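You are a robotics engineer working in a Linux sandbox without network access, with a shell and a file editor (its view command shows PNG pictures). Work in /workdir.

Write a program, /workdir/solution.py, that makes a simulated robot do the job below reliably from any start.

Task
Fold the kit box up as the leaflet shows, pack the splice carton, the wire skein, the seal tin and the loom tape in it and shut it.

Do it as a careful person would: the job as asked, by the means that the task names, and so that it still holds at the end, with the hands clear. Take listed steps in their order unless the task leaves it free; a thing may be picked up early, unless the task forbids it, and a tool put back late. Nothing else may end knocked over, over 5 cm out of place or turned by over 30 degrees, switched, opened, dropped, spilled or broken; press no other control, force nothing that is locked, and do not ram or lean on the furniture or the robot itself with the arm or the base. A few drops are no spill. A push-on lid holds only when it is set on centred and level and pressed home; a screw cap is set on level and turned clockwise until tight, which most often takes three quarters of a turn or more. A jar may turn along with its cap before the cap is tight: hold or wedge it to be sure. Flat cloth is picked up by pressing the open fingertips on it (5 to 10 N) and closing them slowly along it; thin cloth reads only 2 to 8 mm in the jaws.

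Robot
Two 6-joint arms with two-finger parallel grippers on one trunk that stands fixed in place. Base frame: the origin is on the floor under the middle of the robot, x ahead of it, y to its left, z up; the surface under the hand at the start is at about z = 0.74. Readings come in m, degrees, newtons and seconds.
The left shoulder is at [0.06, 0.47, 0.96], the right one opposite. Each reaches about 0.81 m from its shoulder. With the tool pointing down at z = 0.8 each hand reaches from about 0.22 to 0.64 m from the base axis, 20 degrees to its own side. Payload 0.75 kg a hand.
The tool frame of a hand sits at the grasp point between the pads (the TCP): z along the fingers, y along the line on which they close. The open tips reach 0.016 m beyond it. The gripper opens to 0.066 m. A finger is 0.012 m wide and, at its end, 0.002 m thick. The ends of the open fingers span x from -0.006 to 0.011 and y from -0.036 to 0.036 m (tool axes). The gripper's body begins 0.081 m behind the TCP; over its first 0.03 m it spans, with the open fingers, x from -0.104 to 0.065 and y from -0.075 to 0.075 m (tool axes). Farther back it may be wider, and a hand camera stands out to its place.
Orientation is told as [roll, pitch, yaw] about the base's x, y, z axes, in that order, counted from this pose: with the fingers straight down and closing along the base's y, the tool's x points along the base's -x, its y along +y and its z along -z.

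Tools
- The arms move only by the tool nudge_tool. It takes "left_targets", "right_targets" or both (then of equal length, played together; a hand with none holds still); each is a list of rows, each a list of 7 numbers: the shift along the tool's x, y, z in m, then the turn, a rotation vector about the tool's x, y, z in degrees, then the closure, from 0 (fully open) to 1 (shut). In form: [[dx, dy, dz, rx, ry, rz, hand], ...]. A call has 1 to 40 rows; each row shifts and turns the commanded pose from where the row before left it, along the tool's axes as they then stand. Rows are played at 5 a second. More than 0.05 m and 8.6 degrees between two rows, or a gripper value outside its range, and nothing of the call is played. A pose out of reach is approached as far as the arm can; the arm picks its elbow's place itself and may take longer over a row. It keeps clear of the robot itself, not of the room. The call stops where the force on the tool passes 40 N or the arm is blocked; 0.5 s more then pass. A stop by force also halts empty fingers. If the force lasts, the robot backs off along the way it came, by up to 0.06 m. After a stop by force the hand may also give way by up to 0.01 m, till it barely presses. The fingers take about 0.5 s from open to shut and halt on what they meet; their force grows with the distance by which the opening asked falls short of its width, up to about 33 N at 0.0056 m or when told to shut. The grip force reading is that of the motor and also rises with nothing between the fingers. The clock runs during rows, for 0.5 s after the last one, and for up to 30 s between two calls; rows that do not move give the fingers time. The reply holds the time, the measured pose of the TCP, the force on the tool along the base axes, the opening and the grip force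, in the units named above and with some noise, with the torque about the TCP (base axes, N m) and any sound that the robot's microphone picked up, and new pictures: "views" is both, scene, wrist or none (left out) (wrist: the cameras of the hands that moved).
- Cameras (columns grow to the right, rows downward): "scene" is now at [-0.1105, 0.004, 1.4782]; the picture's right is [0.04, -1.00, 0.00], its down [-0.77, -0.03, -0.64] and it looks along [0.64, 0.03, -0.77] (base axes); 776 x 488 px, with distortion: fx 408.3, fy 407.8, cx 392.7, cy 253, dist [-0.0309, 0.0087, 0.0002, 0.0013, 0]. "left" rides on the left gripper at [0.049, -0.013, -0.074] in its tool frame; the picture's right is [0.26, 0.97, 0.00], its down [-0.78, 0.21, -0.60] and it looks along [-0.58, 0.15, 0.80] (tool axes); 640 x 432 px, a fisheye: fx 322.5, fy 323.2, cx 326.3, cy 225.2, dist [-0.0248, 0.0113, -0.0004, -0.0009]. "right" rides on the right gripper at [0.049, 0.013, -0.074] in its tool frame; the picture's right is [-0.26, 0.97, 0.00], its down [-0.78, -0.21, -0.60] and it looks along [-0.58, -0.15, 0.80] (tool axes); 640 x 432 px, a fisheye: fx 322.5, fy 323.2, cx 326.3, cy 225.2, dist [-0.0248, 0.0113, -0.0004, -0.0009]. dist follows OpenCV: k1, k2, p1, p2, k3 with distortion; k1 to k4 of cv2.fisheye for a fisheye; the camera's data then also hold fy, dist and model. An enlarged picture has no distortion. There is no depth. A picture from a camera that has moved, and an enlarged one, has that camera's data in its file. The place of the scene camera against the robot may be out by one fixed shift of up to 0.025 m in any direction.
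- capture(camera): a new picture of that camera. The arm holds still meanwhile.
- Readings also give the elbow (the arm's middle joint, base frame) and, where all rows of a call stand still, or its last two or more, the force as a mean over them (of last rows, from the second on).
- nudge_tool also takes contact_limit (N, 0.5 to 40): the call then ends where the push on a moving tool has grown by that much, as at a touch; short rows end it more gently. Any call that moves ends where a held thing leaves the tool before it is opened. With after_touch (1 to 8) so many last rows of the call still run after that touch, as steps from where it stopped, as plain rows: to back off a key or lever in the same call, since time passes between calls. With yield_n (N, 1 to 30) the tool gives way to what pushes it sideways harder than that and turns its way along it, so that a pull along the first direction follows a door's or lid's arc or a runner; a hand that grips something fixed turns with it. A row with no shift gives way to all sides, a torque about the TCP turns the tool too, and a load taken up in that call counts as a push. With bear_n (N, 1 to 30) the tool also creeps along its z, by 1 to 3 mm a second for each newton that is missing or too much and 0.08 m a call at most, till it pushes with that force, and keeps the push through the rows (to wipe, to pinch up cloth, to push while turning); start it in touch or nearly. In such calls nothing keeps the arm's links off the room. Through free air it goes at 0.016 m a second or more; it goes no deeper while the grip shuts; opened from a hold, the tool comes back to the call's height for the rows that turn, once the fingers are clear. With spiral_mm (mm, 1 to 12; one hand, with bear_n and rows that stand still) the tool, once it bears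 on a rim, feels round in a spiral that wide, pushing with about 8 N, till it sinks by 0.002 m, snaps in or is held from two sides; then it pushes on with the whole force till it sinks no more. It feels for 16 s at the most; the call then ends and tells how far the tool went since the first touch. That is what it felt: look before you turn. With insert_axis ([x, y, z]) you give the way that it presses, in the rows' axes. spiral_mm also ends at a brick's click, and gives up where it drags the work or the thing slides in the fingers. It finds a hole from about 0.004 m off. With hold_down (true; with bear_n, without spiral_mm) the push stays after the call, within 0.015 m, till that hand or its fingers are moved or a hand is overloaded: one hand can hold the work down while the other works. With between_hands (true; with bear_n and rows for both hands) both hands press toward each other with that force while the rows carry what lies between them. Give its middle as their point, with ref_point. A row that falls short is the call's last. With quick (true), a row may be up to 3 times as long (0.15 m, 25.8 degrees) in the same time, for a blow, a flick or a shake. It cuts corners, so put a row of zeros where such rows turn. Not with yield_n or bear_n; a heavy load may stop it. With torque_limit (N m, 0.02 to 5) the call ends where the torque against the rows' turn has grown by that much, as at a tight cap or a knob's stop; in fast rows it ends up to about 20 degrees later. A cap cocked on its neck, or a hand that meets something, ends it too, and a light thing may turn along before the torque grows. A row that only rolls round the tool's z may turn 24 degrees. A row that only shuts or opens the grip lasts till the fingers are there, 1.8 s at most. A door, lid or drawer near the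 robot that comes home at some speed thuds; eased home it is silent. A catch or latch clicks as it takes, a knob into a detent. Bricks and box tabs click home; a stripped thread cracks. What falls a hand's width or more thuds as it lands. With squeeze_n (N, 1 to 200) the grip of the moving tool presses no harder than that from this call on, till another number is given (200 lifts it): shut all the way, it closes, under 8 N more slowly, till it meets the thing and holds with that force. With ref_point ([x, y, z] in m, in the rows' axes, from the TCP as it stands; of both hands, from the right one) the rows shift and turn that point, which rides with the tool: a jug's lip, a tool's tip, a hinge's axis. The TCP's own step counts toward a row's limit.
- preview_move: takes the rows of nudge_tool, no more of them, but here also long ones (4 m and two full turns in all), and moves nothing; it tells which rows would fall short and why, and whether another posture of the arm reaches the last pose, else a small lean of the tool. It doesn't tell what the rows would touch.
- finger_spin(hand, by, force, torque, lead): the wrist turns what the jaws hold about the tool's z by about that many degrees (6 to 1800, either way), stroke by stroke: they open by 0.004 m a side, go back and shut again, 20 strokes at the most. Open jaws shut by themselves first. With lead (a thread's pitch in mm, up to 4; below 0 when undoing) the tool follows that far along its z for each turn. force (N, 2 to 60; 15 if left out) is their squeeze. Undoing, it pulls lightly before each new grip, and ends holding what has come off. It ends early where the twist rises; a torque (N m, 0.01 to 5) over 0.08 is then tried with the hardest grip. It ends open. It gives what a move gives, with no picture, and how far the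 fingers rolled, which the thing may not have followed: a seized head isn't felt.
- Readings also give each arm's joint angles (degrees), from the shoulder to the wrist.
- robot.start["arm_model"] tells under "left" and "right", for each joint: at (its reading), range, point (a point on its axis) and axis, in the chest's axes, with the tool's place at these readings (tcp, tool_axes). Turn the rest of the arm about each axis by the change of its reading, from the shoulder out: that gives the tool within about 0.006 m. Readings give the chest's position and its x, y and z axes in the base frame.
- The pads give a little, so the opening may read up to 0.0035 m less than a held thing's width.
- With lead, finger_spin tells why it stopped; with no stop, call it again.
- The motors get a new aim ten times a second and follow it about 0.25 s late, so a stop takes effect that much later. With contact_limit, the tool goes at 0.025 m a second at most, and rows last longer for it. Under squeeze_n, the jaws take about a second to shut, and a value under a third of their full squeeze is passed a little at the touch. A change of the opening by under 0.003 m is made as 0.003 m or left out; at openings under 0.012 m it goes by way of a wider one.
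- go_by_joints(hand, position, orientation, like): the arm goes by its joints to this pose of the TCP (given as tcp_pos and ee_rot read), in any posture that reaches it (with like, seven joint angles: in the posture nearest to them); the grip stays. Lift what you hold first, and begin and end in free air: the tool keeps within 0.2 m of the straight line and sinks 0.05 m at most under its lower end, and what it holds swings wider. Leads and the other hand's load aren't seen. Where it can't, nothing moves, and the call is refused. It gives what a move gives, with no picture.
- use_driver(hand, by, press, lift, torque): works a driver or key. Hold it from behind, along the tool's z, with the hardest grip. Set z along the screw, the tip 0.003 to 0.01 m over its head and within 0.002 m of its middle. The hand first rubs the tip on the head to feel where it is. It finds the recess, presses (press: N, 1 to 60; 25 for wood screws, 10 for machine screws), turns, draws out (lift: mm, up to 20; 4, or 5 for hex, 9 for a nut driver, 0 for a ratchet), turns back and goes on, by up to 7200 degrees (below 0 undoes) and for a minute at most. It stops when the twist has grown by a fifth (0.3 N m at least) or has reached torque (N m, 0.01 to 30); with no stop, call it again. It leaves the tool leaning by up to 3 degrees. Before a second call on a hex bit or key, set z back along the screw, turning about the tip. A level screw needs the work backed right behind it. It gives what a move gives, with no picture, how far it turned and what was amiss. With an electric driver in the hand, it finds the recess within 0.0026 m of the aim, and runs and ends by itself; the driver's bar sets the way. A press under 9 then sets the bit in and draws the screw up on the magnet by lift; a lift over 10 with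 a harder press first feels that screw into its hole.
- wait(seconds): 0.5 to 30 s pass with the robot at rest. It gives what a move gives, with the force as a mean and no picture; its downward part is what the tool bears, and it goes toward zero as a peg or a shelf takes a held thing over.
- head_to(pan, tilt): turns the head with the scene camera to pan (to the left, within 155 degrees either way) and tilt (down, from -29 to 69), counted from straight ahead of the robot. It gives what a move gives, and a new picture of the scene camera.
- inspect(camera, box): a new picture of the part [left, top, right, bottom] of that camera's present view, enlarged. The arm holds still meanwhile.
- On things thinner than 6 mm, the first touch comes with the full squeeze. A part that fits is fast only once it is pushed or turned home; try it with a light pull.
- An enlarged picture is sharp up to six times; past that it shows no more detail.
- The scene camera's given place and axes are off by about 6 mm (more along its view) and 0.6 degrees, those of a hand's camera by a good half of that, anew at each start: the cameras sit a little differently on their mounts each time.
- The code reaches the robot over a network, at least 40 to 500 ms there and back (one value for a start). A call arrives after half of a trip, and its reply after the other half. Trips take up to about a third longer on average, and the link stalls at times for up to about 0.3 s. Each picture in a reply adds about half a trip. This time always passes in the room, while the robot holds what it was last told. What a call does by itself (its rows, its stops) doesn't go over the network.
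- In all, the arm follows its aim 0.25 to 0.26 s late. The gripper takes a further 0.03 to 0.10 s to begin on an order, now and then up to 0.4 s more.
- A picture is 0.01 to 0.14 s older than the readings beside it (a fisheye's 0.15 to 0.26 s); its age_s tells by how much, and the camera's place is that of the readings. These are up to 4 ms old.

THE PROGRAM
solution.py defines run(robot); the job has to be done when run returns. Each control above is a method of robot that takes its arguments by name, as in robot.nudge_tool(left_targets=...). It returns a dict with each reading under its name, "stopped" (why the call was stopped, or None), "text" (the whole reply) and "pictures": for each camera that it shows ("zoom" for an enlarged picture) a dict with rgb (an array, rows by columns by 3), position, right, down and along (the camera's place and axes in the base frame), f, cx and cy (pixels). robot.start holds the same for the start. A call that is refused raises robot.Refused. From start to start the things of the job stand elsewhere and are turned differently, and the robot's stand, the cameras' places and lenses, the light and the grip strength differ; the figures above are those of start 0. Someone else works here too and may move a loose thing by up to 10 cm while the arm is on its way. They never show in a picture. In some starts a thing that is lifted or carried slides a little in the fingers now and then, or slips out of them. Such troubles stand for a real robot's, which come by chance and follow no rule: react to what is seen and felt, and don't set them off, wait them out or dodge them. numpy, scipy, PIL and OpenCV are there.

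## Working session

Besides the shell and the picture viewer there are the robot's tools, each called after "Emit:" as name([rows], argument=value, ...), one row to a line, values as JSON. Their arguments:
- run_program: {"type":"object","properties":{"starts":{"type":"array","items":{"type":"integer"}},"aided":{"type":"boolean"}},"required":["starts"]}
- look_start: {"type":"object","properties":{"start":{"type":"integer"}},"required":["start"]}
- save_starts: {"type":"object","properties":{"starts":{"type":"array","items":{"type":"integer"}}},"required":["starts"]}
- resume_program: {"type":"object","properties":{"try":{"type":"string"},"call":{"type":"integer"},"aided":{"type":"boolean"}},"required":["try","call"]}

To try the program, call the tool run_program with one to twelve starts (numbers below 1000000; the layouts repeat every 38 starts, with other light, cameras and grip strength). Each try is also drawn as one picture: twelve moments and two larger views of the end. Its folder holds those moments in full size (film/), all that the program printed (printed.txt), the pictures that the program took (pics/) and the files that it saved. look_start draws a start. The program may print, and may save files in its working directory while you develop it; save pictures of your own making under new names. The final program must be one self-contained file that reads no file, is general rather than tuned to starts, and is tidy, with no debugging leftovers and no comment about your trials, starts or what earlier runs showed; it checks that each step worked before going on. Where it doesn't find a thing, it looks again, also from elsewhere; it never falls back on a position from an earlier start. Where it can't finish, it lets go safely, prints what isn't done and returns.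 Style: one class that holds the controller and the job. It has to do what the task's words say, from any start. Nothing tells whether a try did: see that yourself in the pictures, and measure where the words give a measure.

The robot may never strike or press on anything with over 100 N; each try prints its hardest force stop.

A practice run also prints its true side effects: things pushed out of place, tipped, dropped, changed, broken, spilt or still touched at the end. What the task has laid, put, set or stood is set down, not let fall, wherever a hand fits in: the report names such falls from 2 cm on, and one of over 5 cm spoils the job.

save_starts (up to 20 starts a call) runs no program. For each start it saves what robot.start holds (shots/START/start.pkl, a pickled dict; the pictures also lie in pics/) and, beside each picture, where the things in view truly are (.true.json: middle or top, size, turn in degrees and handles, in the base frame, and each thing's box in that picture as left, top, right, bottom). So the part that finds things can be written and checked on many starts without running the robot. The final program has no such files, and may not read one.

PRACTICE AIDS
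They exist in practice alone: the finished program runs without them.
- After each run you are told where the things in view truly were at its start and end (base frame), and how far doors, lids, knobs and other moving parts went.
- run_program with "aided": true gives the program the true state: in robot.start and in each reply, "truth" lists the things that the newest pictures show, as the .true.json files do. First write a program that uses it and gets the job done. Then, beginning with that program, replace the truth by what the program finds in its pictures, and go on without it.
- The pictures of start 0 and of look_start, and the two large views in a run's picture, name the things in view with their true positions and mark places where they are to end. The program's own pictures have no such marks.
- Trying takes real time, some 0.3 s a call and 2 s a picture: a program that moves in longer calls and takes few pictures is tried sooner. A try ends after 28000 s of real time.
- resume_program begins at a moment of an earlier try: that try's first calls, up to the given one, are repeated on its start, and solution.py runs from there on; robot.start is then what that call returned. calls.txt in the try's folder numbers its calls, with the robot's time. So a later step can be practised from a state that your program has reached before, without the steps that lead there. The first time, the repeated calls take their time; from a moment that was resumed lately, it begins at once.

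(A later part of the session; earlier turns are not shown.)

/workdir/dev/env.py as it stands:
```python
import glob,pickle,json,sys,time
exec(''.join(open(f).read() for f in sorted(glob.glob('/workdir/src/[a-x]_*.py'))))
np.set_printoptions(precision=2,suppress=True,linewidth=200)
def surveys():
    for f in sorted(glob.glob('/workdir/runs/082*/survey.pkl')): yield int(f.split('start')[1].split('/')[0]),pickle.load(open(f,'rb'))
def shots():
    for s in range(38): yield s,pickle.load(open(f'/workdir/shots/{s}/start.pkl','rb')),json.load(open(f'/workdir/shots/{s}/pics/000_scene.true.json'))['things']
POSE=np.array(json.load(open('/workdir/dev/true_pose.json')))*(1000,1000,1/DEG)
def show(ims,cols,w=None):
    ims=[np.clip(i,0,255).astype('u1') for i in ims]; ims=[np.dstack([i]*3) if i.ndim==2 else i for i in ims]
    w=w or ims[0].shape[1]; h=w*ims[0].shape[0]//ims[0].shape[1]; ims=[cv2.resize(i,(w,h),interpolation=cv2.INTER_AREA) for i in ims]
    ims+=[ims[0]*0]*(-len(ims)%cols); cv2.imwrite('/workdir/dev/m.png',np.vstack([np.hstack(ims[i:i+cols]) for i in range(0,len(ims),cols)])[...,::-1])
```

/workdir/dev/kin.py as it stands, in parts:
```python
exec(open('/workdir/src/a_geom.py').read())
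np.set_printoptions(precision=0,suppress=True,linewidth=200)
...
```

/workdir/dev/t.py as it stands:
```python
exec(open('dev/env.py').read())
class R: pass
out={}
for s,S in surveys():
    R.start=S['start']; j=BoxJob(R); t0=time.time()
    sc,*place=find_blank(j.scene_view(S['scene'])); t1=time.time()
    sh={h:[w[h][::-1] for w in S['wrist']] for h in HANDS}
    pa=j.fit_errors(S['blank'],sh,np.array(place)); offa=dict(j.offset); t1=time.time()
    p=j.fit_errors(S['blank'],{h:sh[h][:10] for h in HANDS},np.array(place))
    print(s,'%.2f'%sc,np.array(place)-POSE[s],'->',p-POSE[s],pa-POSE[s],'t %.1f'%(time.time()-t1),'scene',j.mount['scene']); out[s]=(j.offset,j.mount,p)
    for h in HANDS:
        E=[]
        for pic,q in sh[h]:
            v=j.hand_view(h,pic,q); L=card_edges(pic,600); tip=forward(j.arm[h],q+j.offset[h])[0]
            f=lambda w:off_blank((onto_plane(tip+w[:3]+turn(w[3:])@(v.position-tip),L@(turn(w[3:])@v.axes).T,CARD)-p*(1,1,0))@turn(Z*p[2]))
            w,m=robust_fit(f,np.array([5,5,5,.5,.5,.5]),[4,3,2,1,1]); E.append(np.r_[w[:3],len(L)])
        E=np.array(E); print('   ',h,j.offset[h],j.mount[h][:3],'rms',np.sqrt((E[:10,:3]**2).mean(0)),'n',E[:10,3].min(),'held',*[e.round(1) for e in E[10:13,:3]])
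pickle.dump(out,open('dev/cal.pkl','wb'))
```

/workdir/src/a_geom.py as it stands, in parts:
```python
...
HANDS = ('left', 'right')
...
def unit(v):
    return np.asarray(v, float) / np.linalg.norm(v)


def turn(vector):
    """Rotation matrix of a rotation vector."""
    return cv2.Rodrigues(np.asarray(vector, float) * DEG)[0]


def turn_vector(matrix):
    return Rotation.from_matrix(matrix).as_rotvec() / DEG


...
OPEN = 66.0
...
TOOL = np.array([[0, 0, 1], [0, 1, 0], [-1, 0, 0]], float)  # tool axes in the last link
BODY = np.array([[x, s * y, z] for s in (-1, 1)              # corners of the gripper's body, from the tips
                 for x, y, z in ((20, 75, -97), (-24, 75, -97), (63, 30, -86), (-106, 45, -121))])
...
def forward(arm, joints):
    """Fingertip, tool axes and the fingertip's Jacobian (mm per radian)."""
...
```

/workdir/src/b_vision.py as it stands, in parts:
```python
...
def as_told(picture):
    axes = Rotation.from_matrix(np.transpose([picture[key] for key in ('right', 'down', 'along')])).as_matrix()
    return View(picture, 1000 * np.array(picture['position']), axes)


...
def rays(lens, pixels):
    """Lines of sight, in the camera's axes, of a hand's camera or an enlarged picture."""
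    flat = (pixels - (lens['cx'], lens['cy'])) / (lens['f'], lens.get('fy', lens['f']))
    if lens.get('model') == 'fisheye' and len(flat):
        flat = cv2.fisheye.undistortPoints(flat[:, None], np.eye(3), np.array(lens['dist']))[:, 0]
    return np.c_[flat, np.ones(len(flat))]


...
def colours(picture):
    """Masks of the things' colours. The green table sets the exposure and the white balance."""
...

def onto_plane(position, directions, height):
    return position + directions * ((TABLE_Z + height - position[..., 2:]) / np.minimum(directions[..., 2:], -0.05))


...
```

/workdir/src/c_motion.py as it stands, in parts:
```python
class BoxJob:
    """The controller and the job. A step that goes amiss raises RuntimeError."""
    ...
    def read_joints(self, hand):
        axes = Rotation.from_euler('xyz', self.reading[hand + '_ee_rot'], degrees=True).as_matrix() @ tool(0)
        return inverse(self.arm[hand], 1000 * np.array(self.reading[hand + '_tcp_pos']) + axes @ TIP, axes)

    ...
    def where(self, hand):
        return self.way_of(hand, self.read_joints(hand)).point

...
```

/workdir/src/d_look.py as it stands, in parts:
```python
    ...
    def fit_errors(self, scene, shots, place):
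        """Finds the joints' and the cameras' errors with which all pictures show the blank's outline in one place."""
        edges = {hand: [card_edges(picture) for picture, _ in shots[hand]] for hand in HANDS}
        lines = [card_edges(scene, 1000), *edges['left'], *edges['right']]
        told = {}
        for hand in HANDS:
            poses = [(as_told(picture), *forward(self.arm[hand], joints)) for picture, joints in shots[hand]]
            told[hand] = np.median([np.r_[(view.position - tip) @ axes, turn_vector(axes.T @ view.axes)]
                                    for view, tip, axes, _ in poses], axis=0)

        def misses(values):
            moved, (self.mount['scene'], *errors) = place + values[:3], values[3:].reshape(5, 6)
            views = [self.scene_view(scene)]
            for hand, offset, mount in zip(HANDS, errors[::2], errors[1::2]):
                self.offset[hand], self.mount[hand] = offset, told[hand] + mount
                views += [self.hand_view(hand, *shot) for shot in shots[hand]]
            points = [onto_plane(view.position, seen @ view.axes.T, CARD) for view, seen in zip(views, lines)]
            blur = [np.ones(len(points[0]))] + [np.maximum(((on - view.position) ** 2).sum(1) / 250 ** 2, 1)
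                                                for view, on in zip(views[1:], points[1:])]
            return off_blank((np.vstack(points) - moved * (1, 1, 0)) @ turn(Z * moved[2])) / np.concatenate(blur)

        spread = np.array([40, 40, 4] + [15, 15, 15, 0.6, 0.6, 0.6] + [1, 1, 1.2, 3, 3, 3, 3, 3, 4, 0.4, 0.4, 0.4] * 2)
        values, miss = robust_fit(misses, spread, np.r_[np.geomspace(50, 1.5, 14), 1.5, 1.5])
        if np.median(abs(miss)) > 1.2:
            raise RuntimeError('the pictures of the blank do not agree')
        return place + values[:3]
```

View /workdir/dev/m.png

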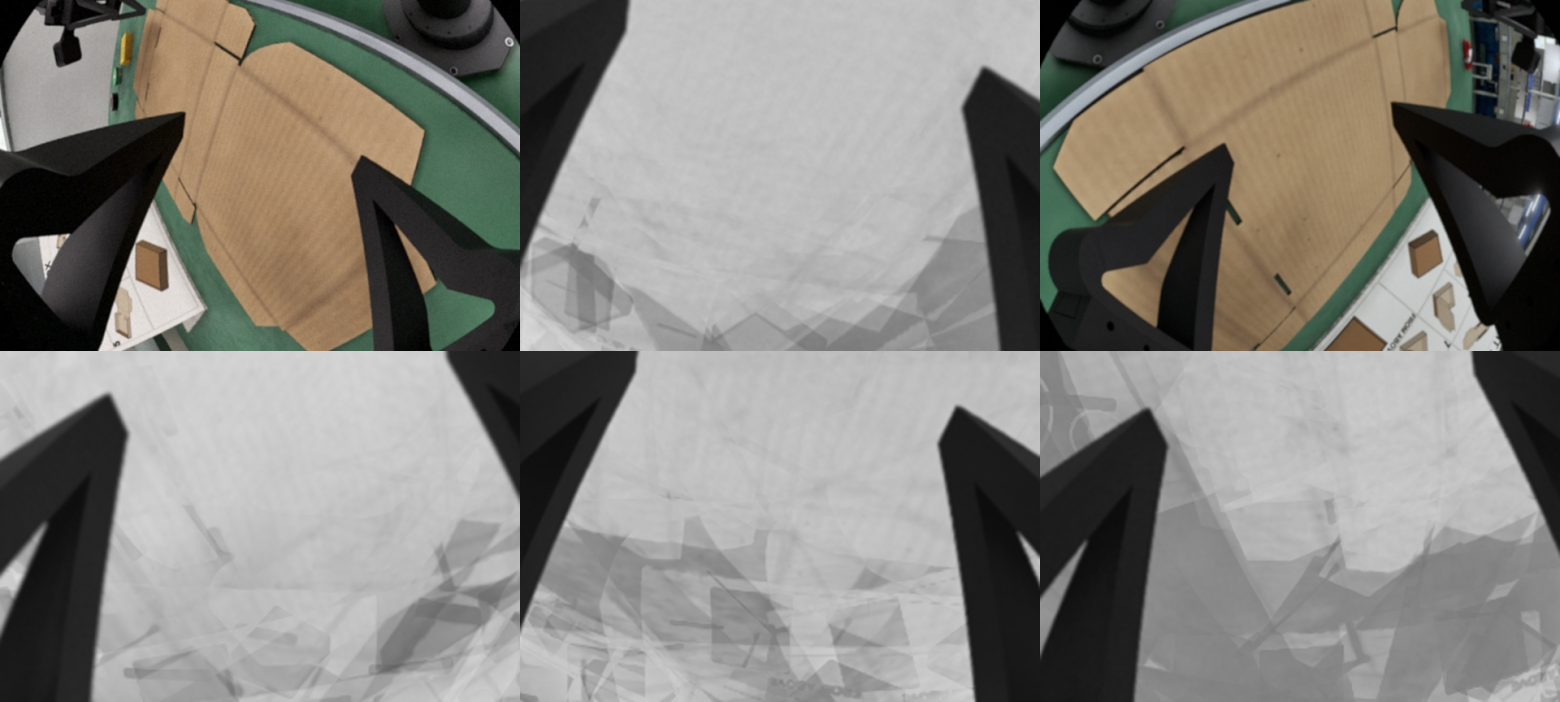

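```bash
cd /workdir; python3 - <<'E'
s=open('src/b_vision.py').read()
s=s.replace('''def onto_plane(''','''def onto_pads(mount, lines, gap):
    """Where lines of sight of a hand's camera meet the planes of its pads, in the tool's axes."""
    lines = lines @ turn(mount[3:]).T
    return mount[:3] + lines * (np.sign(lines[:, 1:2]) * gap / 2 - mount[1]) / lines[:, 1:2]


def tip_corners(pictures, mount):
    """Lines of sight to the four corners of the open fingers' ends."""
    rows, columns = np.nonzero(np.percentile([colours(picture)['light'] for picture in pictures], 75, axis=0) < 0.7)
    lines = rays(pictures[0], np.c_[columns, rows])
    x, y, z = onto_pads(mount, lines, OPEN).T
    near = (abs(x) < 20) & (abs(z) < 35)
    return lines[[np.argmax(np.where(near & (y * finger > 0), z + side * x, -99)) for finger in (-1, 1) for side in (-1, 1)]]


def onto_plane(''')
open('src/b_vision.py','w').write(s)
E
python3 - <<'E'
exec(open('dev/env.py').read())
class R: pass
C=[]
for s,d,T in shots():
    R.start=d; j=BoxJob(R)
    for h in HANDS:
        p=d['pictures'][h]; v=as_told(p); tip,A,_=forward(j.arm[h],j.read_joints(h)); m=np.r_[(v.position-tip)@A,turn_vector(A.T@v.axes)]
        L=tip_corners([p],m); c=onto_pads(m,L,OPEN)
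        if h=='right': c=c[[2,3,0,1]]
        C.append(c[:,[0,2]].ravel())
C=np.array(C); print(m,[round(d[h+'_finger_gap']*1000,1) for s,d,T in shots() for h in HANDS][:20]); ok=(abs(C[:,1]-C[:,3])<4)&(abs(C[:,5]-C[:,7])<6)&(abs(C[:,2]-C[:,0]-11)<4)&(abs(C[:,6]-C[:,4]-11)<4); print(ok.sum(),C[ok].mean(0),C[ok].std(0)); print(C[ok][:6])
cal=pickle.load(open('dev/cal.pkl','rb'))
for s,S in surveys():
    for h in HANDS:
        m=cal[s][1][h]; c=onto_pads(m,tip_corners([w[h][1] for w in S['wrist'][:10]],m),OPEN)
        if h=='right': c=c[[2,3,0,1]]
        print(s,h,c[:,[0,2]].ravel())
E
```

```text
[ 45.87  12.88 -90.76 -25.74 -33.51 100.83] [65.9, 65.9, 65.9, 65.9, 66.0, 66.0, 65.9, 65.9, 66.1, 66.1, 66.1, 66.1, 66.0, 66.0, 66.0, 66.0, 66.0, 66.0, 66.1, 66.1]
43 [-2.75  2.52  7.04  1.69 -1.84  3.44  7.47  2.95] [ 5.87 12.26  5.28 12.22  4.92 10.67  4.62 10.89]
[[ 0.39 -5.    8.69 -5.85 -3.35  1.32  5.23  0.98]
 [-0.26 -1.73  8.63 -1.96 -3.92  5.12  5.74  4.58]
 [ 6.42 34.22 19.56 34.36 -1.33  1.23  8.82  0.8 ]
 [-0.75  0.39  8.46 -0.99 -4.42  7.62  5.07  6.23]
 [-1.52  0.44  8.12 -0.18 -3.16  5.84  5.68  5.39]
 [-1.79 30.68  6.03 30.63 -4.96  3.88  4.12  3.73]]
20 left [-3.01 -1.11  6.68 -0.77 -3.18  0.49  6.23  0.  ]
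20 right [-2.7  -1.21  6.76 -1.4  -3.67  1.36  5.24  0.91]
23 left [-4.59 -0.18  4.9  -0.58 -1.67 -3.76  7.01 -4.15]
23 right [-0.24 -4.6   8.28 -5.65 -3.65  1.27  4.96  1.2 ]
28 left [-2.78 -0.57  6.25 -1.58 -3.41  0.35  5.96 -0.48]
28 right [ 1.34 -5.33 10.13 -5.22 -2.5   1.91  7.24  1.66]
3 left [-2.64 -1.23  6.82 -1.64 -2.67  0.37  6.07 -0.09]
3 right [-3.42  1.05  6.65 -0.74 -2.85  0.93  6.13  0.4 ]
36 left [-1.03 -3.68  8.74 -5.66 -3.83  1.36  4.99  1.02]
36 right [-1.53 -2.34  7.65 -3.75 -4.45  1.93  4.48  1.93]
7 left [-3.42 -1.14  6.8  -1.66 -2.75 -1.59  6.27 -1.56]
7 right [-2.93 -2.22  6.2  -1.8  -2.37 -1.17  6.35 -1.84]
```

```bash
cd /workdir; python3 - <<'E'
s=open('src/b_vision.py').read()
a=s.index("def onto_pads"); b=s.index("def onto_plane")
s=s[:a]+'''def tip_corners(pictures, mount):
    """Lines of sight of a hand's camera to the four corners of the open fingers' ends."""
    rows, columns = np.nonzero(np.percentile([colours(picture)['light'] for picture in pictures], 75, axis=0) < 0.7)
    lines = rays(pictures[0], np.c_[columns, rows])
    turned = lines @ turn(mount[3:]).T
    x, y, z = (mount[:3] + turned * (np.sign(turned[:, 1:2]) * OPEN / 2 - mount[1]) / turned[:, 1:2]).T
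    near = (abs(x) < 20) & (abs(z) < 35)
    return lines[[np.argmax(np.where(near & (y * corner[1] > 0), z + np.sign(corner[0]) * x, -99)) for corner in CORNERS]]


def seen_from(lines):
    """The place on the tool from which the fingers' corners lie along these lines."""
    across = np.array([np.eye(3) - np.outer(unit(line), unit(line)) for line in lines])
    return np.linalg.solve(across.sum(0), np.einsum('nij,nj->i', across, CORNERS))


'''+s[b:]
open('src/b_vision.py','w').write(s)
s=open('src/a_geom.py').read()
s=s.replace("BODY = np","CORNERS = np.array([[x, y, -0.8] for x in (-2.7, 6.5) for y in (-OPEN / 2, OPEN / 2)])  # of the open fingers' ends\nBODY = np")
open('src/a_geom.py','w').write(s)
s=open('src/d_look.py').read()
s=s.replace("told = {}\n","told, corners = {}, {}\n").replace("""in poses], axis=0)
""","""in poses], axis=0)
            corners[hand] = tip_corners([picture for picture, _ in shots[hand]], told[hand])
""").replace("""                self.offset[hand], self.mount[hand] = offset, told[hand] + mount
""","""                aim = told[hand][3:] + mount[3:]
                self.offset[hand], self.mount[hand] = offset, np.r_[seen_from(corners[hand] @ turn(aim).T) + mount[:3], aim]
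""").replace("[1, 1, 1.2, 3, 3, 3, 3, 3, 4, 0.4, 0.4, 0.4]","[1.2, 0.3, 0.5, 3, 3, 3, 0.5, 0.5, 0.5, 0.4, 0.4, 0.4]")
open('src/d_look.py','w').write(s)
E
python3 dev/t.py
```

```text
20 0.89 [18.38  7.57 -0.04] -> [ 5.37 -1.25 -0.09] [ 5.69 -1.39 -0.23] t 2.0 scene [-6.48 -7.01 -4.76  0.06 -0.01 -0.36]
    left [ 0.37  0.03 -0.19 -2.28 -2.15  1.48] [ 48.69  -9.4  -89.8 ] rms [0.27 0.49 0.43] n 309.0 held [ 0.1 -1.2  0.1] [-0.6  0.7 -0.7] [-0.6  0.3 -0.3]
    right [ 0.17  0.03 -0.21 -0.75 -1.14  0.57] [ 49.43  11.96 -94.3 ] rms [0.15 0.22 0.19] n 339.0 held [ 0.1 -0.2 -0.4] [ 0.1  0.5 -0.2] [ 0.1  0.3 -0.2]
23 0.97 [-2.74  9.47  1.44] -> [4.22 7.04 0.87] [4.35 6.39 0.82] t 2.2 scene [ 2.39 -3.8   2.37 -0.14 -0.27  0.47]
    left [ 1.67 -0.08 -0.15 -2.24  2.   -3.12] [ 43.52 -14.06 -82.33] rms [0.41 0.53 0.28] n 305.0 held [0.3 0.1 0.2] [ 0.6  0.7 -0.6] [ 0.6  0.7 -0.7]
    right [-0.07 -0.06 -0.15  2.94 -2.65 -1.47] [ 43.66   9.95 -89.75] rms [0.47 0.4  0.39] n 306.0 held [0.5 0.1 0.3] [0.  0.6 0. ] [0.2 0.3 0.1]
28 0.95 [ -9.75 -19.62  -1.19] -> [6.97 8.84 0.99] [4.98 8.15 1.02] t 2.3 scene [18.14 15.53 -7.25  0.15 -0.14  0.94]
    left [-0.35  0.07  0.15  4.11  0.79 -1.05] [ 48.56 -11.07 -92.48] rms [0.31 0.65 0.42] n 340.0 held [-0.1 -0.   0. ] [-0.1 -0.5  0.3] [-0.  -0.7  0. ]
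    right [ 2.13  0.17  0.38 -2.67 -5.33  1.86] [ 45.84  16.66 -95.39] rms [0.5  1.24 0.58] n 314.0 held [-0.1  2.  -0. ] [-1.4  2.   1.7] [-0.8  2.7  2.2]
3 0.95 [ 5.3   3.42 -2.37] -> [-3.19  0.61 -0.37] [-2.83 -0.12 -0.44] t 2.2 scene [-14.04   0.05   1.79  -0.19  -0.2   -0.07]
    left [-0.73 -0.02  0.02  1.08 -0.07  0.7 ] [ 47.1  -12.42 -94.34] rms [0.46 0.36 0.26] n 327.0 held [-0.1 -0.7 -0.5] [ 0.3  0.3 -0.8] [ 0.3  0.2 -0.1]
    right [-0.26  0.06 -0.17  0.72  1.58  1.87] [ 49.49  12.78 -96.06] rms [0.28 0.3  0.26] n 328.0 held [ 0.   0.6 -0.1] [ 0.2  0.1 -0.2] [-0.   1.  -0.7]
36 0.97 [19.96  9.86  1.82] -> [-0.25 -3.1  -0.79] [ 0.25 -3.99 -1.07] t 2.2 scene [-18.19  -9.35   7.99   0.34   0.03  -0.87]
    left [-2.45  0.12  0.21  3.7  -3.91  7.71] [ 47.52 -13.57 -93.24] rms [1.02 1.03 0.66] n 356.0 held [-1.7 -2.5 -0.2] [-0.2  0.3 -0.3] [-0.6 -1.7  1.1]
    right [-0.86  0.11 -0.17  0.51  1.94 -0.66] [ 47.6   12.32 -92.  ] rms [0.33 0.47 0.3 ] n 319.0 held [ 0.2  0.1 -0.1] [ 0.7  0.3 -0.5] [ 0.3  0.9 -0.1]
7 0.96 [-19.63 -11.16   1.4 ] -> [-4.25  2.88  0.26] [-5.86  3.21  0.5 ] t 2.2 scene [ 3.16 13.05  9.44 -0.05 -0.36  0.23]
    left [ 0.89  0.03  0.17 -0.82  1.81 -0.21] [ 47.99 -14.52 -86.28] rms [0.31 0.44 0.49] n 310.0 held [ 0.9  0.8 -0.4] [-0.4 -0.9  0.9] [ 0.4 -0.4  0.6]
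    right [ 0.17 -0.09 -0.05  0.97  0.13  0.32] [ 45.69  16.45 -89.99] rms [0.27 0.28 0.26] n 320.0 held [ 0.2  0.3 -0.1] [-0.5  0.1  0.6] [-0.6  0.4 -0.8]
```

```bash
cd /workdir; ls; wc -l src/*; cat src/a_geom.py
```

```text
__pycache__
dev
pics
runs
shots
solution.py
src
start0
  201 src/a_geom.py
  113 src/b_vision.py
  174 src/c_motion.py
   39 src/d_look.py
  247 src/e_fold.py
   73 src/z_dev.py
  847 total
"""Folds the kit box, packs the four things and shuts it.

Lengths are in mm, angles in degrees and forces in N. The box frame has its origin under the middle
of the box's floor, x away from the robot and y toward the lid. Where the lid lies to the robot's
right, that frame is mirrored and the hands swap their parts.
"""
import re
from collections import namedtuple
from functools import partial

import cv2
import numpy as np
from scipy.ndimage import map_coordinates
from scipy.optimize import least_squares
from scipy.spatial.transform import Rotation

DEG = np.pi / 180
X, Y, Z = np.eye(3)
NONE = np.zeros(3)
HANDS = ('left', 'right')
TABLE_Z = 740.0


def unit(v):
    return np.asarray(v, float) / np.linalg.norm(v)


def turn(vector):
    """Rotation matrix of a rotation vector."""
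    return cv2.Rodrigues(np.asarray(vector, float) * DEG)[0]


def turn_vector(matrix):
    return Rotation.from_matrix(matrix).as_rotvec() / DEG


def sin(angle):
    return np.sin(angle * DEG)


def cos(angle):
    return np.cos(angle * DEG)


def bearing(v):
    return np.arctan2(v[1], v[0]) / DEG


def sweep(start, end, step):
    """Values from just after start to end, at most step apart."""
    return np.linspace(start, end, int(abs(end - start) / step) + 2)[1:]


# ---------------------------------------------------------------------------------------- arms

Arm = namedtuple('Arm', 'shoulder upper fore hand')
Way = namedtuple('Way', 'point axes gap force', defaults=(NONE,))  # point: midway between the tips

OPEN = 66.0
TIP = np.array([2.0, 0.0, 16.0])                            # end of the fingers, from the TCP
TOOL = np.array([[0, 0, 1], [0, 1, 0], [-1, 0, 0]], float)  # tool axes in the last link
CORNERS = np.array([[x, y, -0.8] for x in (-2.7, 6.5) for y in (-OPEN / 2, OPEN / 2)])  # of the open fingers' ends
BODY = np.array([[x, s * y, z] for s in (-1, 1)              # corners of the gripper's body, from the tips
                 for x, y, z in ((20, 75, -97), (-24, 75, -97), (63, 30, -86), (-106, 45, -121))])
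STIFFNESS = np.array([46, 240, 150, 60, 200, 30]) * 1000 * DEG  # N mm per degree
JOINT_LOW = np.array([-170, -175, 12, -170, -100, -170])
JOINT_HIGH = np.array([170, -11, 162, 170, 122, 170])


def forward(arm, joints):
    """Fingertip, tool axes and the fingertip's Jacobian (mm per radian)."""
    frame, point, pivots, axes = np.eye(3), arm.shoulder, [], []
    for axis, angle, length in zip((Z, Y, Y, X, Y, X), joints, (0, arm.upper, arm.fore, 0, 0, arm.hand)):
        pivots.append(point)
        axes.append(frame @ axis)
        frame = frame @ turn(axis * angle)
        point = point + length * frame[:, 0]
    tip = point + frame @ TOOL @ TIP
    return tip, frame @ TOOL, np.cross(axes, tip - np.array(pivots)).T


def to_wrist(arm, tip, axes):
    return tip - axes @ (TIP + arm.hand * Z) - arm.shoulder


def inverse(arm, tip, axes):
    """Joint angles, elbow up, that put the fingertip there or as near as the arm reaches."""
    wrist = to_wrist(arm, tip, axes)
    a, b, far = arm.upper, arm.fore, np.linalg.norm(wrist)
    rise = np.arcsin(wrist[2] / far) + np.arccos(min(1, (a * a + far * far - b * b) / (2 * a * far)))
    bend = np.arccos(min(1, (far * far - a * a - b * b) / (2 * a * b)))
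    rest = (turn(Z * bearing(wrist)) @ turn(Y * (bend - rise) / DEG)).T @ axes @ TOOL.T
    return np.array([bearing(wrist) * DEG, -rise, bend, np.arctan2(rest[1, 0], -rest[2, 0]),
                     np.arccos(np.clip(rest[0, 0], -1, 1)), np.arctan2(rest[0, 1], rest[0, 2])]) / DEG


def lag(arm, joints, sense):
    """How far each joint trails its aim, by friction and sag; sense is the way it last went, from -1 to 1."""
    reach = arm.upper * cos(joints[1]) + arm.fore * cos(joints[1] + joints[2])
    return sense * (0.12, reach / 600, 0.35, 0.22, 0.28, 0.14) + (0, (290 - reach) / 420, 0, 0, 0, 0)


def tool(yaw, lean_x=0, lean_y=0):
    """Axes of a downward tool turned by yaw, then leant so that it points toward +x and +y."""
    slope = np.tan(np.array([lean_x, lean_y]) * DEG)
    steep = max(np.hypot(*slope), 1e-9)
    lean = np.array([slope[1], -slope[0], 0]) / steep * np.arctan(steep) / DEG
    return turn(lean) @ turn(Z * yaw) @ np.diag([-1.0, 1, -1])


def by_finger(point, axes, side, force=NONE, gap=OPEN):
    """The waypoint that puts one fingertip, the one toward side, at point."""
    return Way(point - np.sign(axes[:, 1] @ side) * axes[:, 1] * gap / 2, axes, gap, force)


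def astride(first, second, force=NONE):
    """The waypoint that puts the fingertips at two points, from as high as can be."""
    across = unit(second - first)
    down = unit(across * across[2] - Z)
    return Way((first + second) / 2, np.c_[np.cross(across, down), across, down], np.linalg.norm(second - first), force)


# ----------------------------------------------------------------------------------------- box

Panel = namedtuple('Panel', 'parent hinge out depth outline')
CARD = 2.8


def blank():
    """The panels of the flat blank, each with the middle of its crease and the way out from it."""
    panels = {}

    def add(name, parent, hinge, out, outline):
        hinge, outline = np.r_[hinge, 0.0], np.c_[np.array(outline), np.zeros(len(outline))]
        if cv2.contourArea(outline[:, :2].astype('f4'), True) < 0:
            outline = outline[::-1]
        panels[name] = Panel(parent, hinge, out, ((outline - hinge) @ out).max(), outline)

    def across(name, parent, y0, y1, half0, half1):
        add(name, parent, (0, y0), np.sign(y1) * Y, [(half0, y0), (half1, y1), (-half1, y1), (-half0, y0)])

    across('floor', None, -96.5, 96.6, 91.5, 91.5)
    across('front wall', 'floor', -96.5, -144.5, 93, 93)
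    across('wall top', 'front wall', -144.5, -151.3, 88.8, 88.8)
    across('inner wall', 'wall top', -151.3, -196.6, 88.8, 85.8)
    across('back wall', 'floor', 96.6, 144.6, 91.5, 91.5)
    across('lid', 'back wall', 144.6, 327.5, 87.3, 87.3)
    across('flap', 'lid', 327.5, 366.7, 82, 70.5)
    for side, s in (('near', -1), ('far', 1)):
        for name, parent, hinge, out, outline in (
                ('side', 'floor', (91.5, 0), s * X, [(91.5, -93.2), (139.6, -93.2), (139.6, 93.2), (91.5, 93.2)]),
                ('front ear', side + ' side', (116.4, -93.2), -Y,
                 [(95, -93.2), (137.8, -93.2), (137.8, -132.8), (128, -152.5), (95, -152.5)]),
                ('back ear', side + ' side', (116.4, 93.2), Y,
                 [(95, 93.2), (137.8, 93.2), (137.8, 129), (128, 148), (95, 148)]),
                ('wing', 'lid', (87.3, 235.2), s * X,
                 [(87.3, 150.7), (95.5, 152), (104, 157.3), (112, 166), (120.3, 179), (126.8, 193.7),
                  (126.8, 305), (87.3, 319.7)])):
            add(f'{side} {name}', parent, np.array(hinge) * (s, 1), out, np.array(outline) * (s, 1))
    return panels


PANELS = blank()
CREASES = [name for name in PANELS if name != 'floor']
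SIDES = ['far side', 'near side']
EARS = ['far front ear', 'near front ear', 'far back ear', 'near back ear']
WINGS = ['far wing', 'near wing']
WALL_GRIP = Way(np.array([-20, -93, 20.0]), tool(0, 20), 0)


def panel_frame(box, name):
    """Rotation and shift from the flat blank to the box frame; box holds the angle of each crease."""
    panel = PANELS[name]
    if panel.parent is None:
        return np.eye(3), Z * CARD / 2
    rotation, shift = panel_frame(box, panel.parent)
    fold = turn(np.array([panel.out[1], -panel.out[0], 0]) * box[name])
    return rotation @ fold, shift + rotation @ (panel.hinge - fold @ panel.hinge)


def on_panel(box, name, point):
    """Where a point of the flat blank lies on the folded box."""
    rotation, shift = panel_frame(box, name)
    return rotation @ point + shift


def blank_distances():
    """The distance from the flat blank's outline, below zero inside it, on a half-millimetre grid."""
    inside = np.zeros((1200, 1800), 'u1')
    tabs = [np.array([(33, -195), (35, -200), (66, -200), (68, -195)]) * (s, 1) for s in (-1, 1)]
    for outline in tabs + [panel.outline[:, :2] for panel in PANELS.values()]:
        cv2.fillConvexPoly(inside, np.rint(2 * (outline + (300, 360)))[:, ::-1].astype('i4'), 1)
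    inside = cv2.morphologyEx(inside, cv2.MORPH_CLOSE, np.ones((15, 15)))
    return (cv2.distanceTransform(1 - inside, cv2.DIST_L2, 0) - cv2.distanceTransform(inside, cv2.DIST_L2, 0) + inside) / 2


BLANK = blank_distances()


def off_blank(points):
    return map_coordinates(BLANK, 2 * np.moveaxis(points[..., :2] + (300, 360), -1, 0), order=1, mode='nearest')
```

```bash
cd /workdir; cat src/b_vision.py src/c_motion.py
```

```text
# ------------------------------------------------------------------------------------ pictures

View = namedtuple('View', 'picture position axes')  # axes: the picture's right and down, and the line of sight
CELL = 3.0
GRID = np.moveaxis(np.mgrid[150:900:CELL, -750:750:CELL, 0:1][..., 0], 0, -1)  # the table, seen from above


def as_told(picture):
    axes = Rotation.from_matrix(np.transpose([picture[key] for key in ('right', 'down', 'along')])).as_matrix()
    return View(picture, 1000 * np.array(picture['position']), axes)


def project(view, points):
    """Pixels of points in a picture of the scene camera, or in an enlarged one."""
    lens, seen = view.picture, (points - view.position) @ view.axes
    flat = seen[..., :2] / np.maximum(seen[..., 2:], 1)
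    if 'dist' in lens:
        square = (flat ** 2).sum(-1, keepdims=True)
        flat = flat * (1 + square * (lens['dist'][0] + square * lens['dist'][1]))
    return flat * (lens['f'], lens.get('fy', lens['f'])) + (lens['cx'], lens['cy'])


def rays(lens, pixels):
    """Lines of sight, in the camera's axes, of a hand's camera or an enlarged picture."""
    flat = (pixels - (lens['cx'], lens['cy'])) / (lens['f'], lens.get('fy', lens['f']))
    if lens.get('model') == 'fisheye' and len(flat):
        flat = cv2.fisheye.undistortPoints(flat[:, None], np.eye(3), np.array(lens['dist']))[:, 0]
    return np.c_[flat, np.ones(len(flat))]


def sample(image, pixels):
    return map_coordinates(image, [pixels[..., 1], pixels[..., 0]], order=1)


def from_above(view, image, height=0):
    return cv2.remap(image.astype('f4'), project(view, GRID + (TABLE_Z + height) * Z).astype('f4'), None, cv2.INTER_LINEAR)


def colours(picture):
    """Masks of the things' colours. The green table sets the exposure and the white balance."""
    red, green, blue = np.moveaxis(cv2.GaussianBlur(picture['rgb'].astype('f4'), (0, 0), 0.7) + 10, -1, 0)
    table = (red < 0.82 * green) & (red > 0.55 * green) & (blue < green) & (green > 65)
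    if table.any():
        gain = [np.median(green[table] / channel[table]) for channel in (red, blue)]
        red, blue = red * gain[0] * 0.69, blue * gain[1] * 0.8
    light = np.maximum(red, green) / (np.median(green[table]) if table.any() else 115)
    warm, cool = np.log(red / green), np.log(blue / green)
    return {'light': light,
            'table': (warm < -0.2) & (warm > -0.58) & (cool < 0) & (cool > -0.4),
            'card': (warm > -0.02) & (warm < 0.6) & (warm - cool > 0.22) & (cool > -0.56) & (light > 0.4),
            'white': (abs(warm - 0.03) < 0.12) & (abs(cool) < 0.12) & (light > 1.2),
            'dark': (warm > -0.17) & (cool > -0.15) & (light < 0.75),
            'yellow': (warm > -0.1) & (warm < 0.6) & (cool < -0.58) & (light > 0.7),
            'red': warm > 0.65,
            'green': (warm < -0.62) & (cool < -0.42) & (light > 0.9)}


def card_edges(picture, count=250):
    """Lines of sight to places where the card's face ends against the table."""
    masks = colours(picture)
    red = cv2.GaussianBlur(picture['rgb'][..., 0], (0, 0), 1)
    rows, columns = np.nonzero(cv2.Canny(red, 30, 60, L2gradient=True))
    inward = np.c_[cv2.Sobel(red, cv2.CV_32F, 1, 0, ksize=7)[rows, columns], cv2.Sobel(red, cv2.CV_32F, 0, 1, ksize=7)[rows, columns]]
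    inward /= np.linalg.norm(inward, axis=1, keepdims=True) + 1
    pixels = np.c_[columns, rows]
    found = np.all([sample(mask.astype('f4'), pixels + step * inward) > 0.5 for mask, steps in
                    ((masks['card'] & (masks['light'] > 0.9), (3, 7, 12)), (masks['table'], (-9, -13))) for step in steps], axis=0)
    return rays(picture, pixels[found][::found.sum() // count + 1])


def tip_corners(pictures, mount):
    """Lines of sight of a hand's camera to the four corners of the open fingers' ends."""
    rows, columns = np.nonzero(np.percentile([colours(picture)['light'] for picture in pictures], 75, axis=0) < 0.7)
    lines = rays(pictures[0], np.c_[columns, rows])
    turned = lines @ turn(mount[3:]).T
    x, y, z = (mount[:3] + turned * (np.sign(turned[:, 1:2]) * OPEN / 2 - mount[1]) / turned[:, 1:2]).T
    near = (abs(x) < 20) & (abs(z) < 35)
    return lines[[np.argmax(np.where(near & (y * corner[1] > 0), z + np.sign(corner[0]) * x, -99)) for corner in CORNERS]]


def seen_from(lines):
    """The place on the tool from which the fingers' corners lie along these lines."""
    across = np.array([np.eye(3) - np.outer(unit(line), unit(line)) for line in lines])
    return np.linalg.solve(across.sum(0), np.einsum('nij,nj->i', across, CORNERS))


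def onto_plane(position, directions, height):
    return position + directions * ((TABLE_Z + height - position[..., 2:]) / np.minimum(directions[..., 2:], -0.05))


def find_blank(view):
    """Place and turn of the flat blank in a picture of the whole table, and how much of it is seen there."""
    card = from_above(view, colours(view.picture)['card'])
    patch = np.moveaxis(np.mgrid[-130:131, -130:131, 0:1][..., 0], 0, -1) * CELL
    fits = []
    for yaw in range(-180, 180, 4):
        off = off_blank(patch @ turn(Z * yaw))
        score = cv2.filter2D(card, -1, (2.0 * (off < 0) - (off < 15)) / (off < 0).sum(), borderType=cv2.BORDER_CONSTANT)
        fits.append((score.max(), *GRID.reshape(-1, 3)[score.argmax(), :2], yaw))
    return max(fits)


def robust_fit(misses, spread, scales):
    """Values, expected within spread of zero, that make misses(values) small; each round forgives less."""
    values = np.zeros(len(spread))
    for scale in scales:
        miss = misses(values)
        slopes = np.array([misses(values + step) - miss for step in np.diag(spread) / 20]) * 20
        weighed = slopes / (1 + (miss / scale) ** 2) ** 2 / (6 * scale) ** 2
        values -= spread * np.linalg.solve(weighed @ slopes.T + np.eye(len(spread)), weighed @ miss + values / spread)
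    return values, misses(values)


class BoxJob:
    """The controller and the job. A step that goes amiss raises RuntimeError."""

    def __init__(self, robot):
        self.robot, self.reading = robot, robot.start
        self.arm = {}
        for hand in HANDS:
            model = robot.start['arm_model'][hand]
            points = 1000 * np.array([model['point'][1], model['point'][3], model['point'][5], model['tcp']])
            self.arm[hand] = Arm(points[0] + 1000 * np.array(robot.start['chest position']),
                                 *np.linalg.norm(np.diff(points, axis=0), axis=1))
        self.offset = {hand: np.zeros(6) for hand in HANDS}  # true joint angles less read ones
        self.mount = {'scene': np.zeros(6)}  # shift and turn: the scene camera's error, the others' place on the tool
        self.goal, self.sent, self.sense, self.push, self.force, self.gap = {}, {}, {}, {}, {}, {}
        for hand in HANDS:
            self.take_over(hand)
            self.gap[hand] = OPEN
        self.box = dict.fromkeys(['x', 'y', 'yaw', *CREASES], 0.0)
        self.mirror = np.eye(3)
        self.clicks = 0
        self.front, self.rear = 'right', 'left'  # the hands at the front wall's end and at the lid's

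    # ------------------------------------------------------------------------------ controller

    def read_joints(self, hand):
        axes = Rotation.from_euler('xyz', self.reading[hand + '_ee_rot'], degrees=True).as_matrix() @ tool(0)
        return inverse(self.arm[hand], 1000 * np.array(self.reading[hand + '_tcp_pos']) + axes @ TIP, axes)

    def take_over(self, hand):
        """Carries on from where the arm stands."""
        self.goal[hand] = self.sent[hand] = self.read_joints(hand)
        self.sense[hand], self.push[hand], self.force[hand] = np.zeros(6), np.zeros(6), NONE

    def frame(self, box=None):
        """Axes and origin of the box frame in the base frame."""
        box = box or self.box
        return turn(Z * box['yaw']) @ self.mirror, np.array([box['x'], box['y'], TABLE_Z])

    def joints_for(self, hand, way):
        axes, origin = self.frame()
        return inverse(self.arm[hand], origin + axes @ way.point, axes @ way.axes @ self.mirror) - self.offset[hand]

    def way_of(self, hand, joints=None):
        """The hand's aim, or its pose at these joint readings, as a waypoint in the box frame."""
        axes, origin = self.frame()
        tip, held, _ = forward(self.arm[hand], (self.goal[hand] if joints is None else joints) + self.offset[hand])
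        return Way(axes.T @ (tip - origin), axes.T @ held @ self.mirror, self.gap[hand], axes.T @ self.force[hand])

    def where(self, hand):
        return self.way_of(hand, self.read_joints(hand)).point

    def line(self, hand, ways, pace=10, start=None):
        """Rows of joints, opening and force that lead straight through the waypoints, pace mm a row."""
        last, rows = start or self.way_of(hand), []
        for way in ways:
            swing = turn_vector(way.axes @ last.axes.T)
            count = int(max(np.linalg.norm(way.point - last.point) / pace, np.linalg.norm(swing) / 6,
                            np.linalg.norm(way.force - last.force) / 5)) + 1
            for t in np.arange(1, count + 1) / count:
                between = Way(last.point + t * (way.point - last.point), turn(t * swing) @ last.axes, way.gap)
                force = self.frame()[0] @ (last.force + t * (way.force - last.force))
                rows.append((self.joints_for(hand, between), way.gap, force))
            last = way
        return rows

    def swing(self, hand, joints, gap, start=None):
        """Rows that lead through free air by the joints, the fingertips keeping to a straight line."""
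        arm, start = self.arm[hand], self.goal[hand] if start is None else start
        first, last = forward(arm, start)[0], forward(arm, joints)[0]
        path, cost, before = [], [], forward(arm, start)
        for t in np.linspace(0, 1, 25):
            between = start + t * (joints - start)
            for _ in range(3):
                tip, axes, jacobian = forward(arm, between)
                lever, miss = jacobian[:, :3], first + t * (last - first) - tip
                between[:3] += np.linalg.solve(lever.T @ lever + 900 * np.eye(3), lever.T @ miss) / DEG
            path.append(between)
            cost.append(max(np.linalg.norm(tip - before[0]) / 36, np.linalg.norm(turn_vector(axes @ before[1].T)) / 7,
                            abs(joints - start).max() / 25 / 12, 1e-6))
            before = tip, axes
        cost = np.cumsum(cost)
        return [(np.array([np.interp(c, cost, angles) for angles in np.transpose(path)]), gap, NONE)
                for c in sweep(0, cost[-1], 1)]

    def row(self, hand, joints, gap, force):
        """One row for the robot. The aim leads by the joints' friction and by what the force bends them."""
        arm = self.arm[hand]
        tip, axes, jacobian = forward(arm, joints + self.offset[hand])
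        if (joints < JOINT_LOW).any() or (joints > JOINT_HIGH).any() or (tip + BODY @ axes.T)[:, 2].min() < TABLE_Z + 8:
            for each in HANDS:
                self.take_over(each)
            raise RuntimeError(f'the {hand} arm does not reach')
        push = jacobian.T @ force / STIFFNESS
        moved = joints + push - self.goal[hand] - self.push[hand]
        sense = np.clip(self.sense[hand] + 15 * moved, -1, 1)
        aim = joints + push + lag(arm, joints, sense)
        tip, axes, _ = forward(arm, self.sent[hand])
        while True:
            new_tip, new_axes, _ = forward(arm, aim)
            shift, swing = axes.T @ (new_tip - new_axes @ TIP - tip + axes @ TIP), turn_vector(axes.T @ new_axes)
            if np.linalg.norm(shift) < 49 and np.linalg.norm(swing) < 8.5:
                break
            aim = aim + (self.sent[hand] - aim) / 8
        self.goal[hand], self.sent[hand], self.sense[hand] = joints, aim, sense
        self.push[hand], self.force[hand], self.gap[hand] = push, force, gap
        return [float(v) for v in (*shift / 1000, *swing, np.clip(1 - gap / OPEN, 0, 1))]

    def play(self, paths, settle=0, **options):
        """Plays each hand's rows, and then as many still ones as settle says."""
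        first, count = 0, max(map(len, paths.values())) + settle
        while first < count:
            last = min(count, first + 40)
            self.hear(self.robot.nudge_tool(**options, **{
                hand + '_targets': [self.row(hand, *rows[min(i, len(rows) - 1)]) for i in range(first, last)]
                for hand, rows in paths.items()}))
            stopped = self.reading['stopped']
            if stopped or 'now the measured' in self.reading['text']:
                for hand in paths:
                    self.take_over(hand)
                slipped = re.search(r'row (\d+).*left the tool', stopped or '')  # as a wall that gives way does
                if not slipped:
                    raise RuntimeError(f'a move was cut short ({stopped})')
                last = first + max(1, int(slipped[1]) - 2)
            first = last

    def hear(self, reading):
        self.reading = reading
        self.clicks += sum(sounds.count('click') for sounds in re.findall('heard:.*', reading['text']))

    def move(self, hand, ways, pace=10, settle=0, **options):
        self.play({hand: self.line(hand, ways, pace)}, settle, **options)

    def bear(self, hand, ways):
        """Goes through waypoints that press down, at the height at which the fingers are found to rest."""
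        sunk = 0
        for way in ways:
            self.move(hand, [way._replace(point=way.point + sunk * Z)])
            sunk = np.clip(self.where(hand)[2] - way.point[2], -8, 8)

    def follow(self, ways, change, pace=20, settle=0):
        """Changes the box's place and creases step by step. ways gives each hand's waypoint for the box as it is."""
        start = dict(self.box)

        def rows_at(share):
            self.box.update({key: start[key] + share * (end - start[key]) for key, end in change.items()})
            return [(self.joints_for(hand, way()), way().gap, self.frame()[0] @ way().force) for hand, way in ways.items()]

        count = 1
        for hand, *rows in zip(ways, *map(rows_at, np.linspace(0, 1, 5))):
            tips, axes, _ = zip(*(forward(self.arm[hand], row[0]) for row in rows))
            count = max(count, np.linalg.norm(np.diff(tips, axis=0), axis=1).sum() / pace,
                        sum(np.linalg.norm(turn_vector(a.T @ b)) for a, b in zip(axes, axes[1:])) / 7)
        self.play(dict(zip(ways, zip(*map(rows_at, sweep(0, 1, 1 / count))))), settle)

    def approach(self, hand, way, back):
        """Goes through the air to a place back from the waypoint, then straight to it."""
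        entry = way._replace(point=way.point + back)
        self.play({hand: self.swing(hand, self.joints_for(hand, entry), way.gap) + self.line(hand, [way], 20, entry)})

    def withdraw(self, hand, *shifts, gap=None):
        """Eases off and draws the hand back by one shift after the other."""
        way = self.way_of(hand)
        self.move(hand, [Way(way.point + shift, way.axes, way.gap if gap is None else gap)
                         for shift in np.cumsum([NONE, *shifts], axis=0)], 25)

    def park(self, *hands):
        """Takes the hands out of the camera's view of the table."""
        self.play({hand: self.swing(hand, np.array([-8 if hand == 'left' else 8, -78, 90, 0, 75, 0.0]), self.gap[hand])
                   for hand in hands})

    def wait(self, seconds):
        self.hear(self.robot.wait(seconds=seconds))
```

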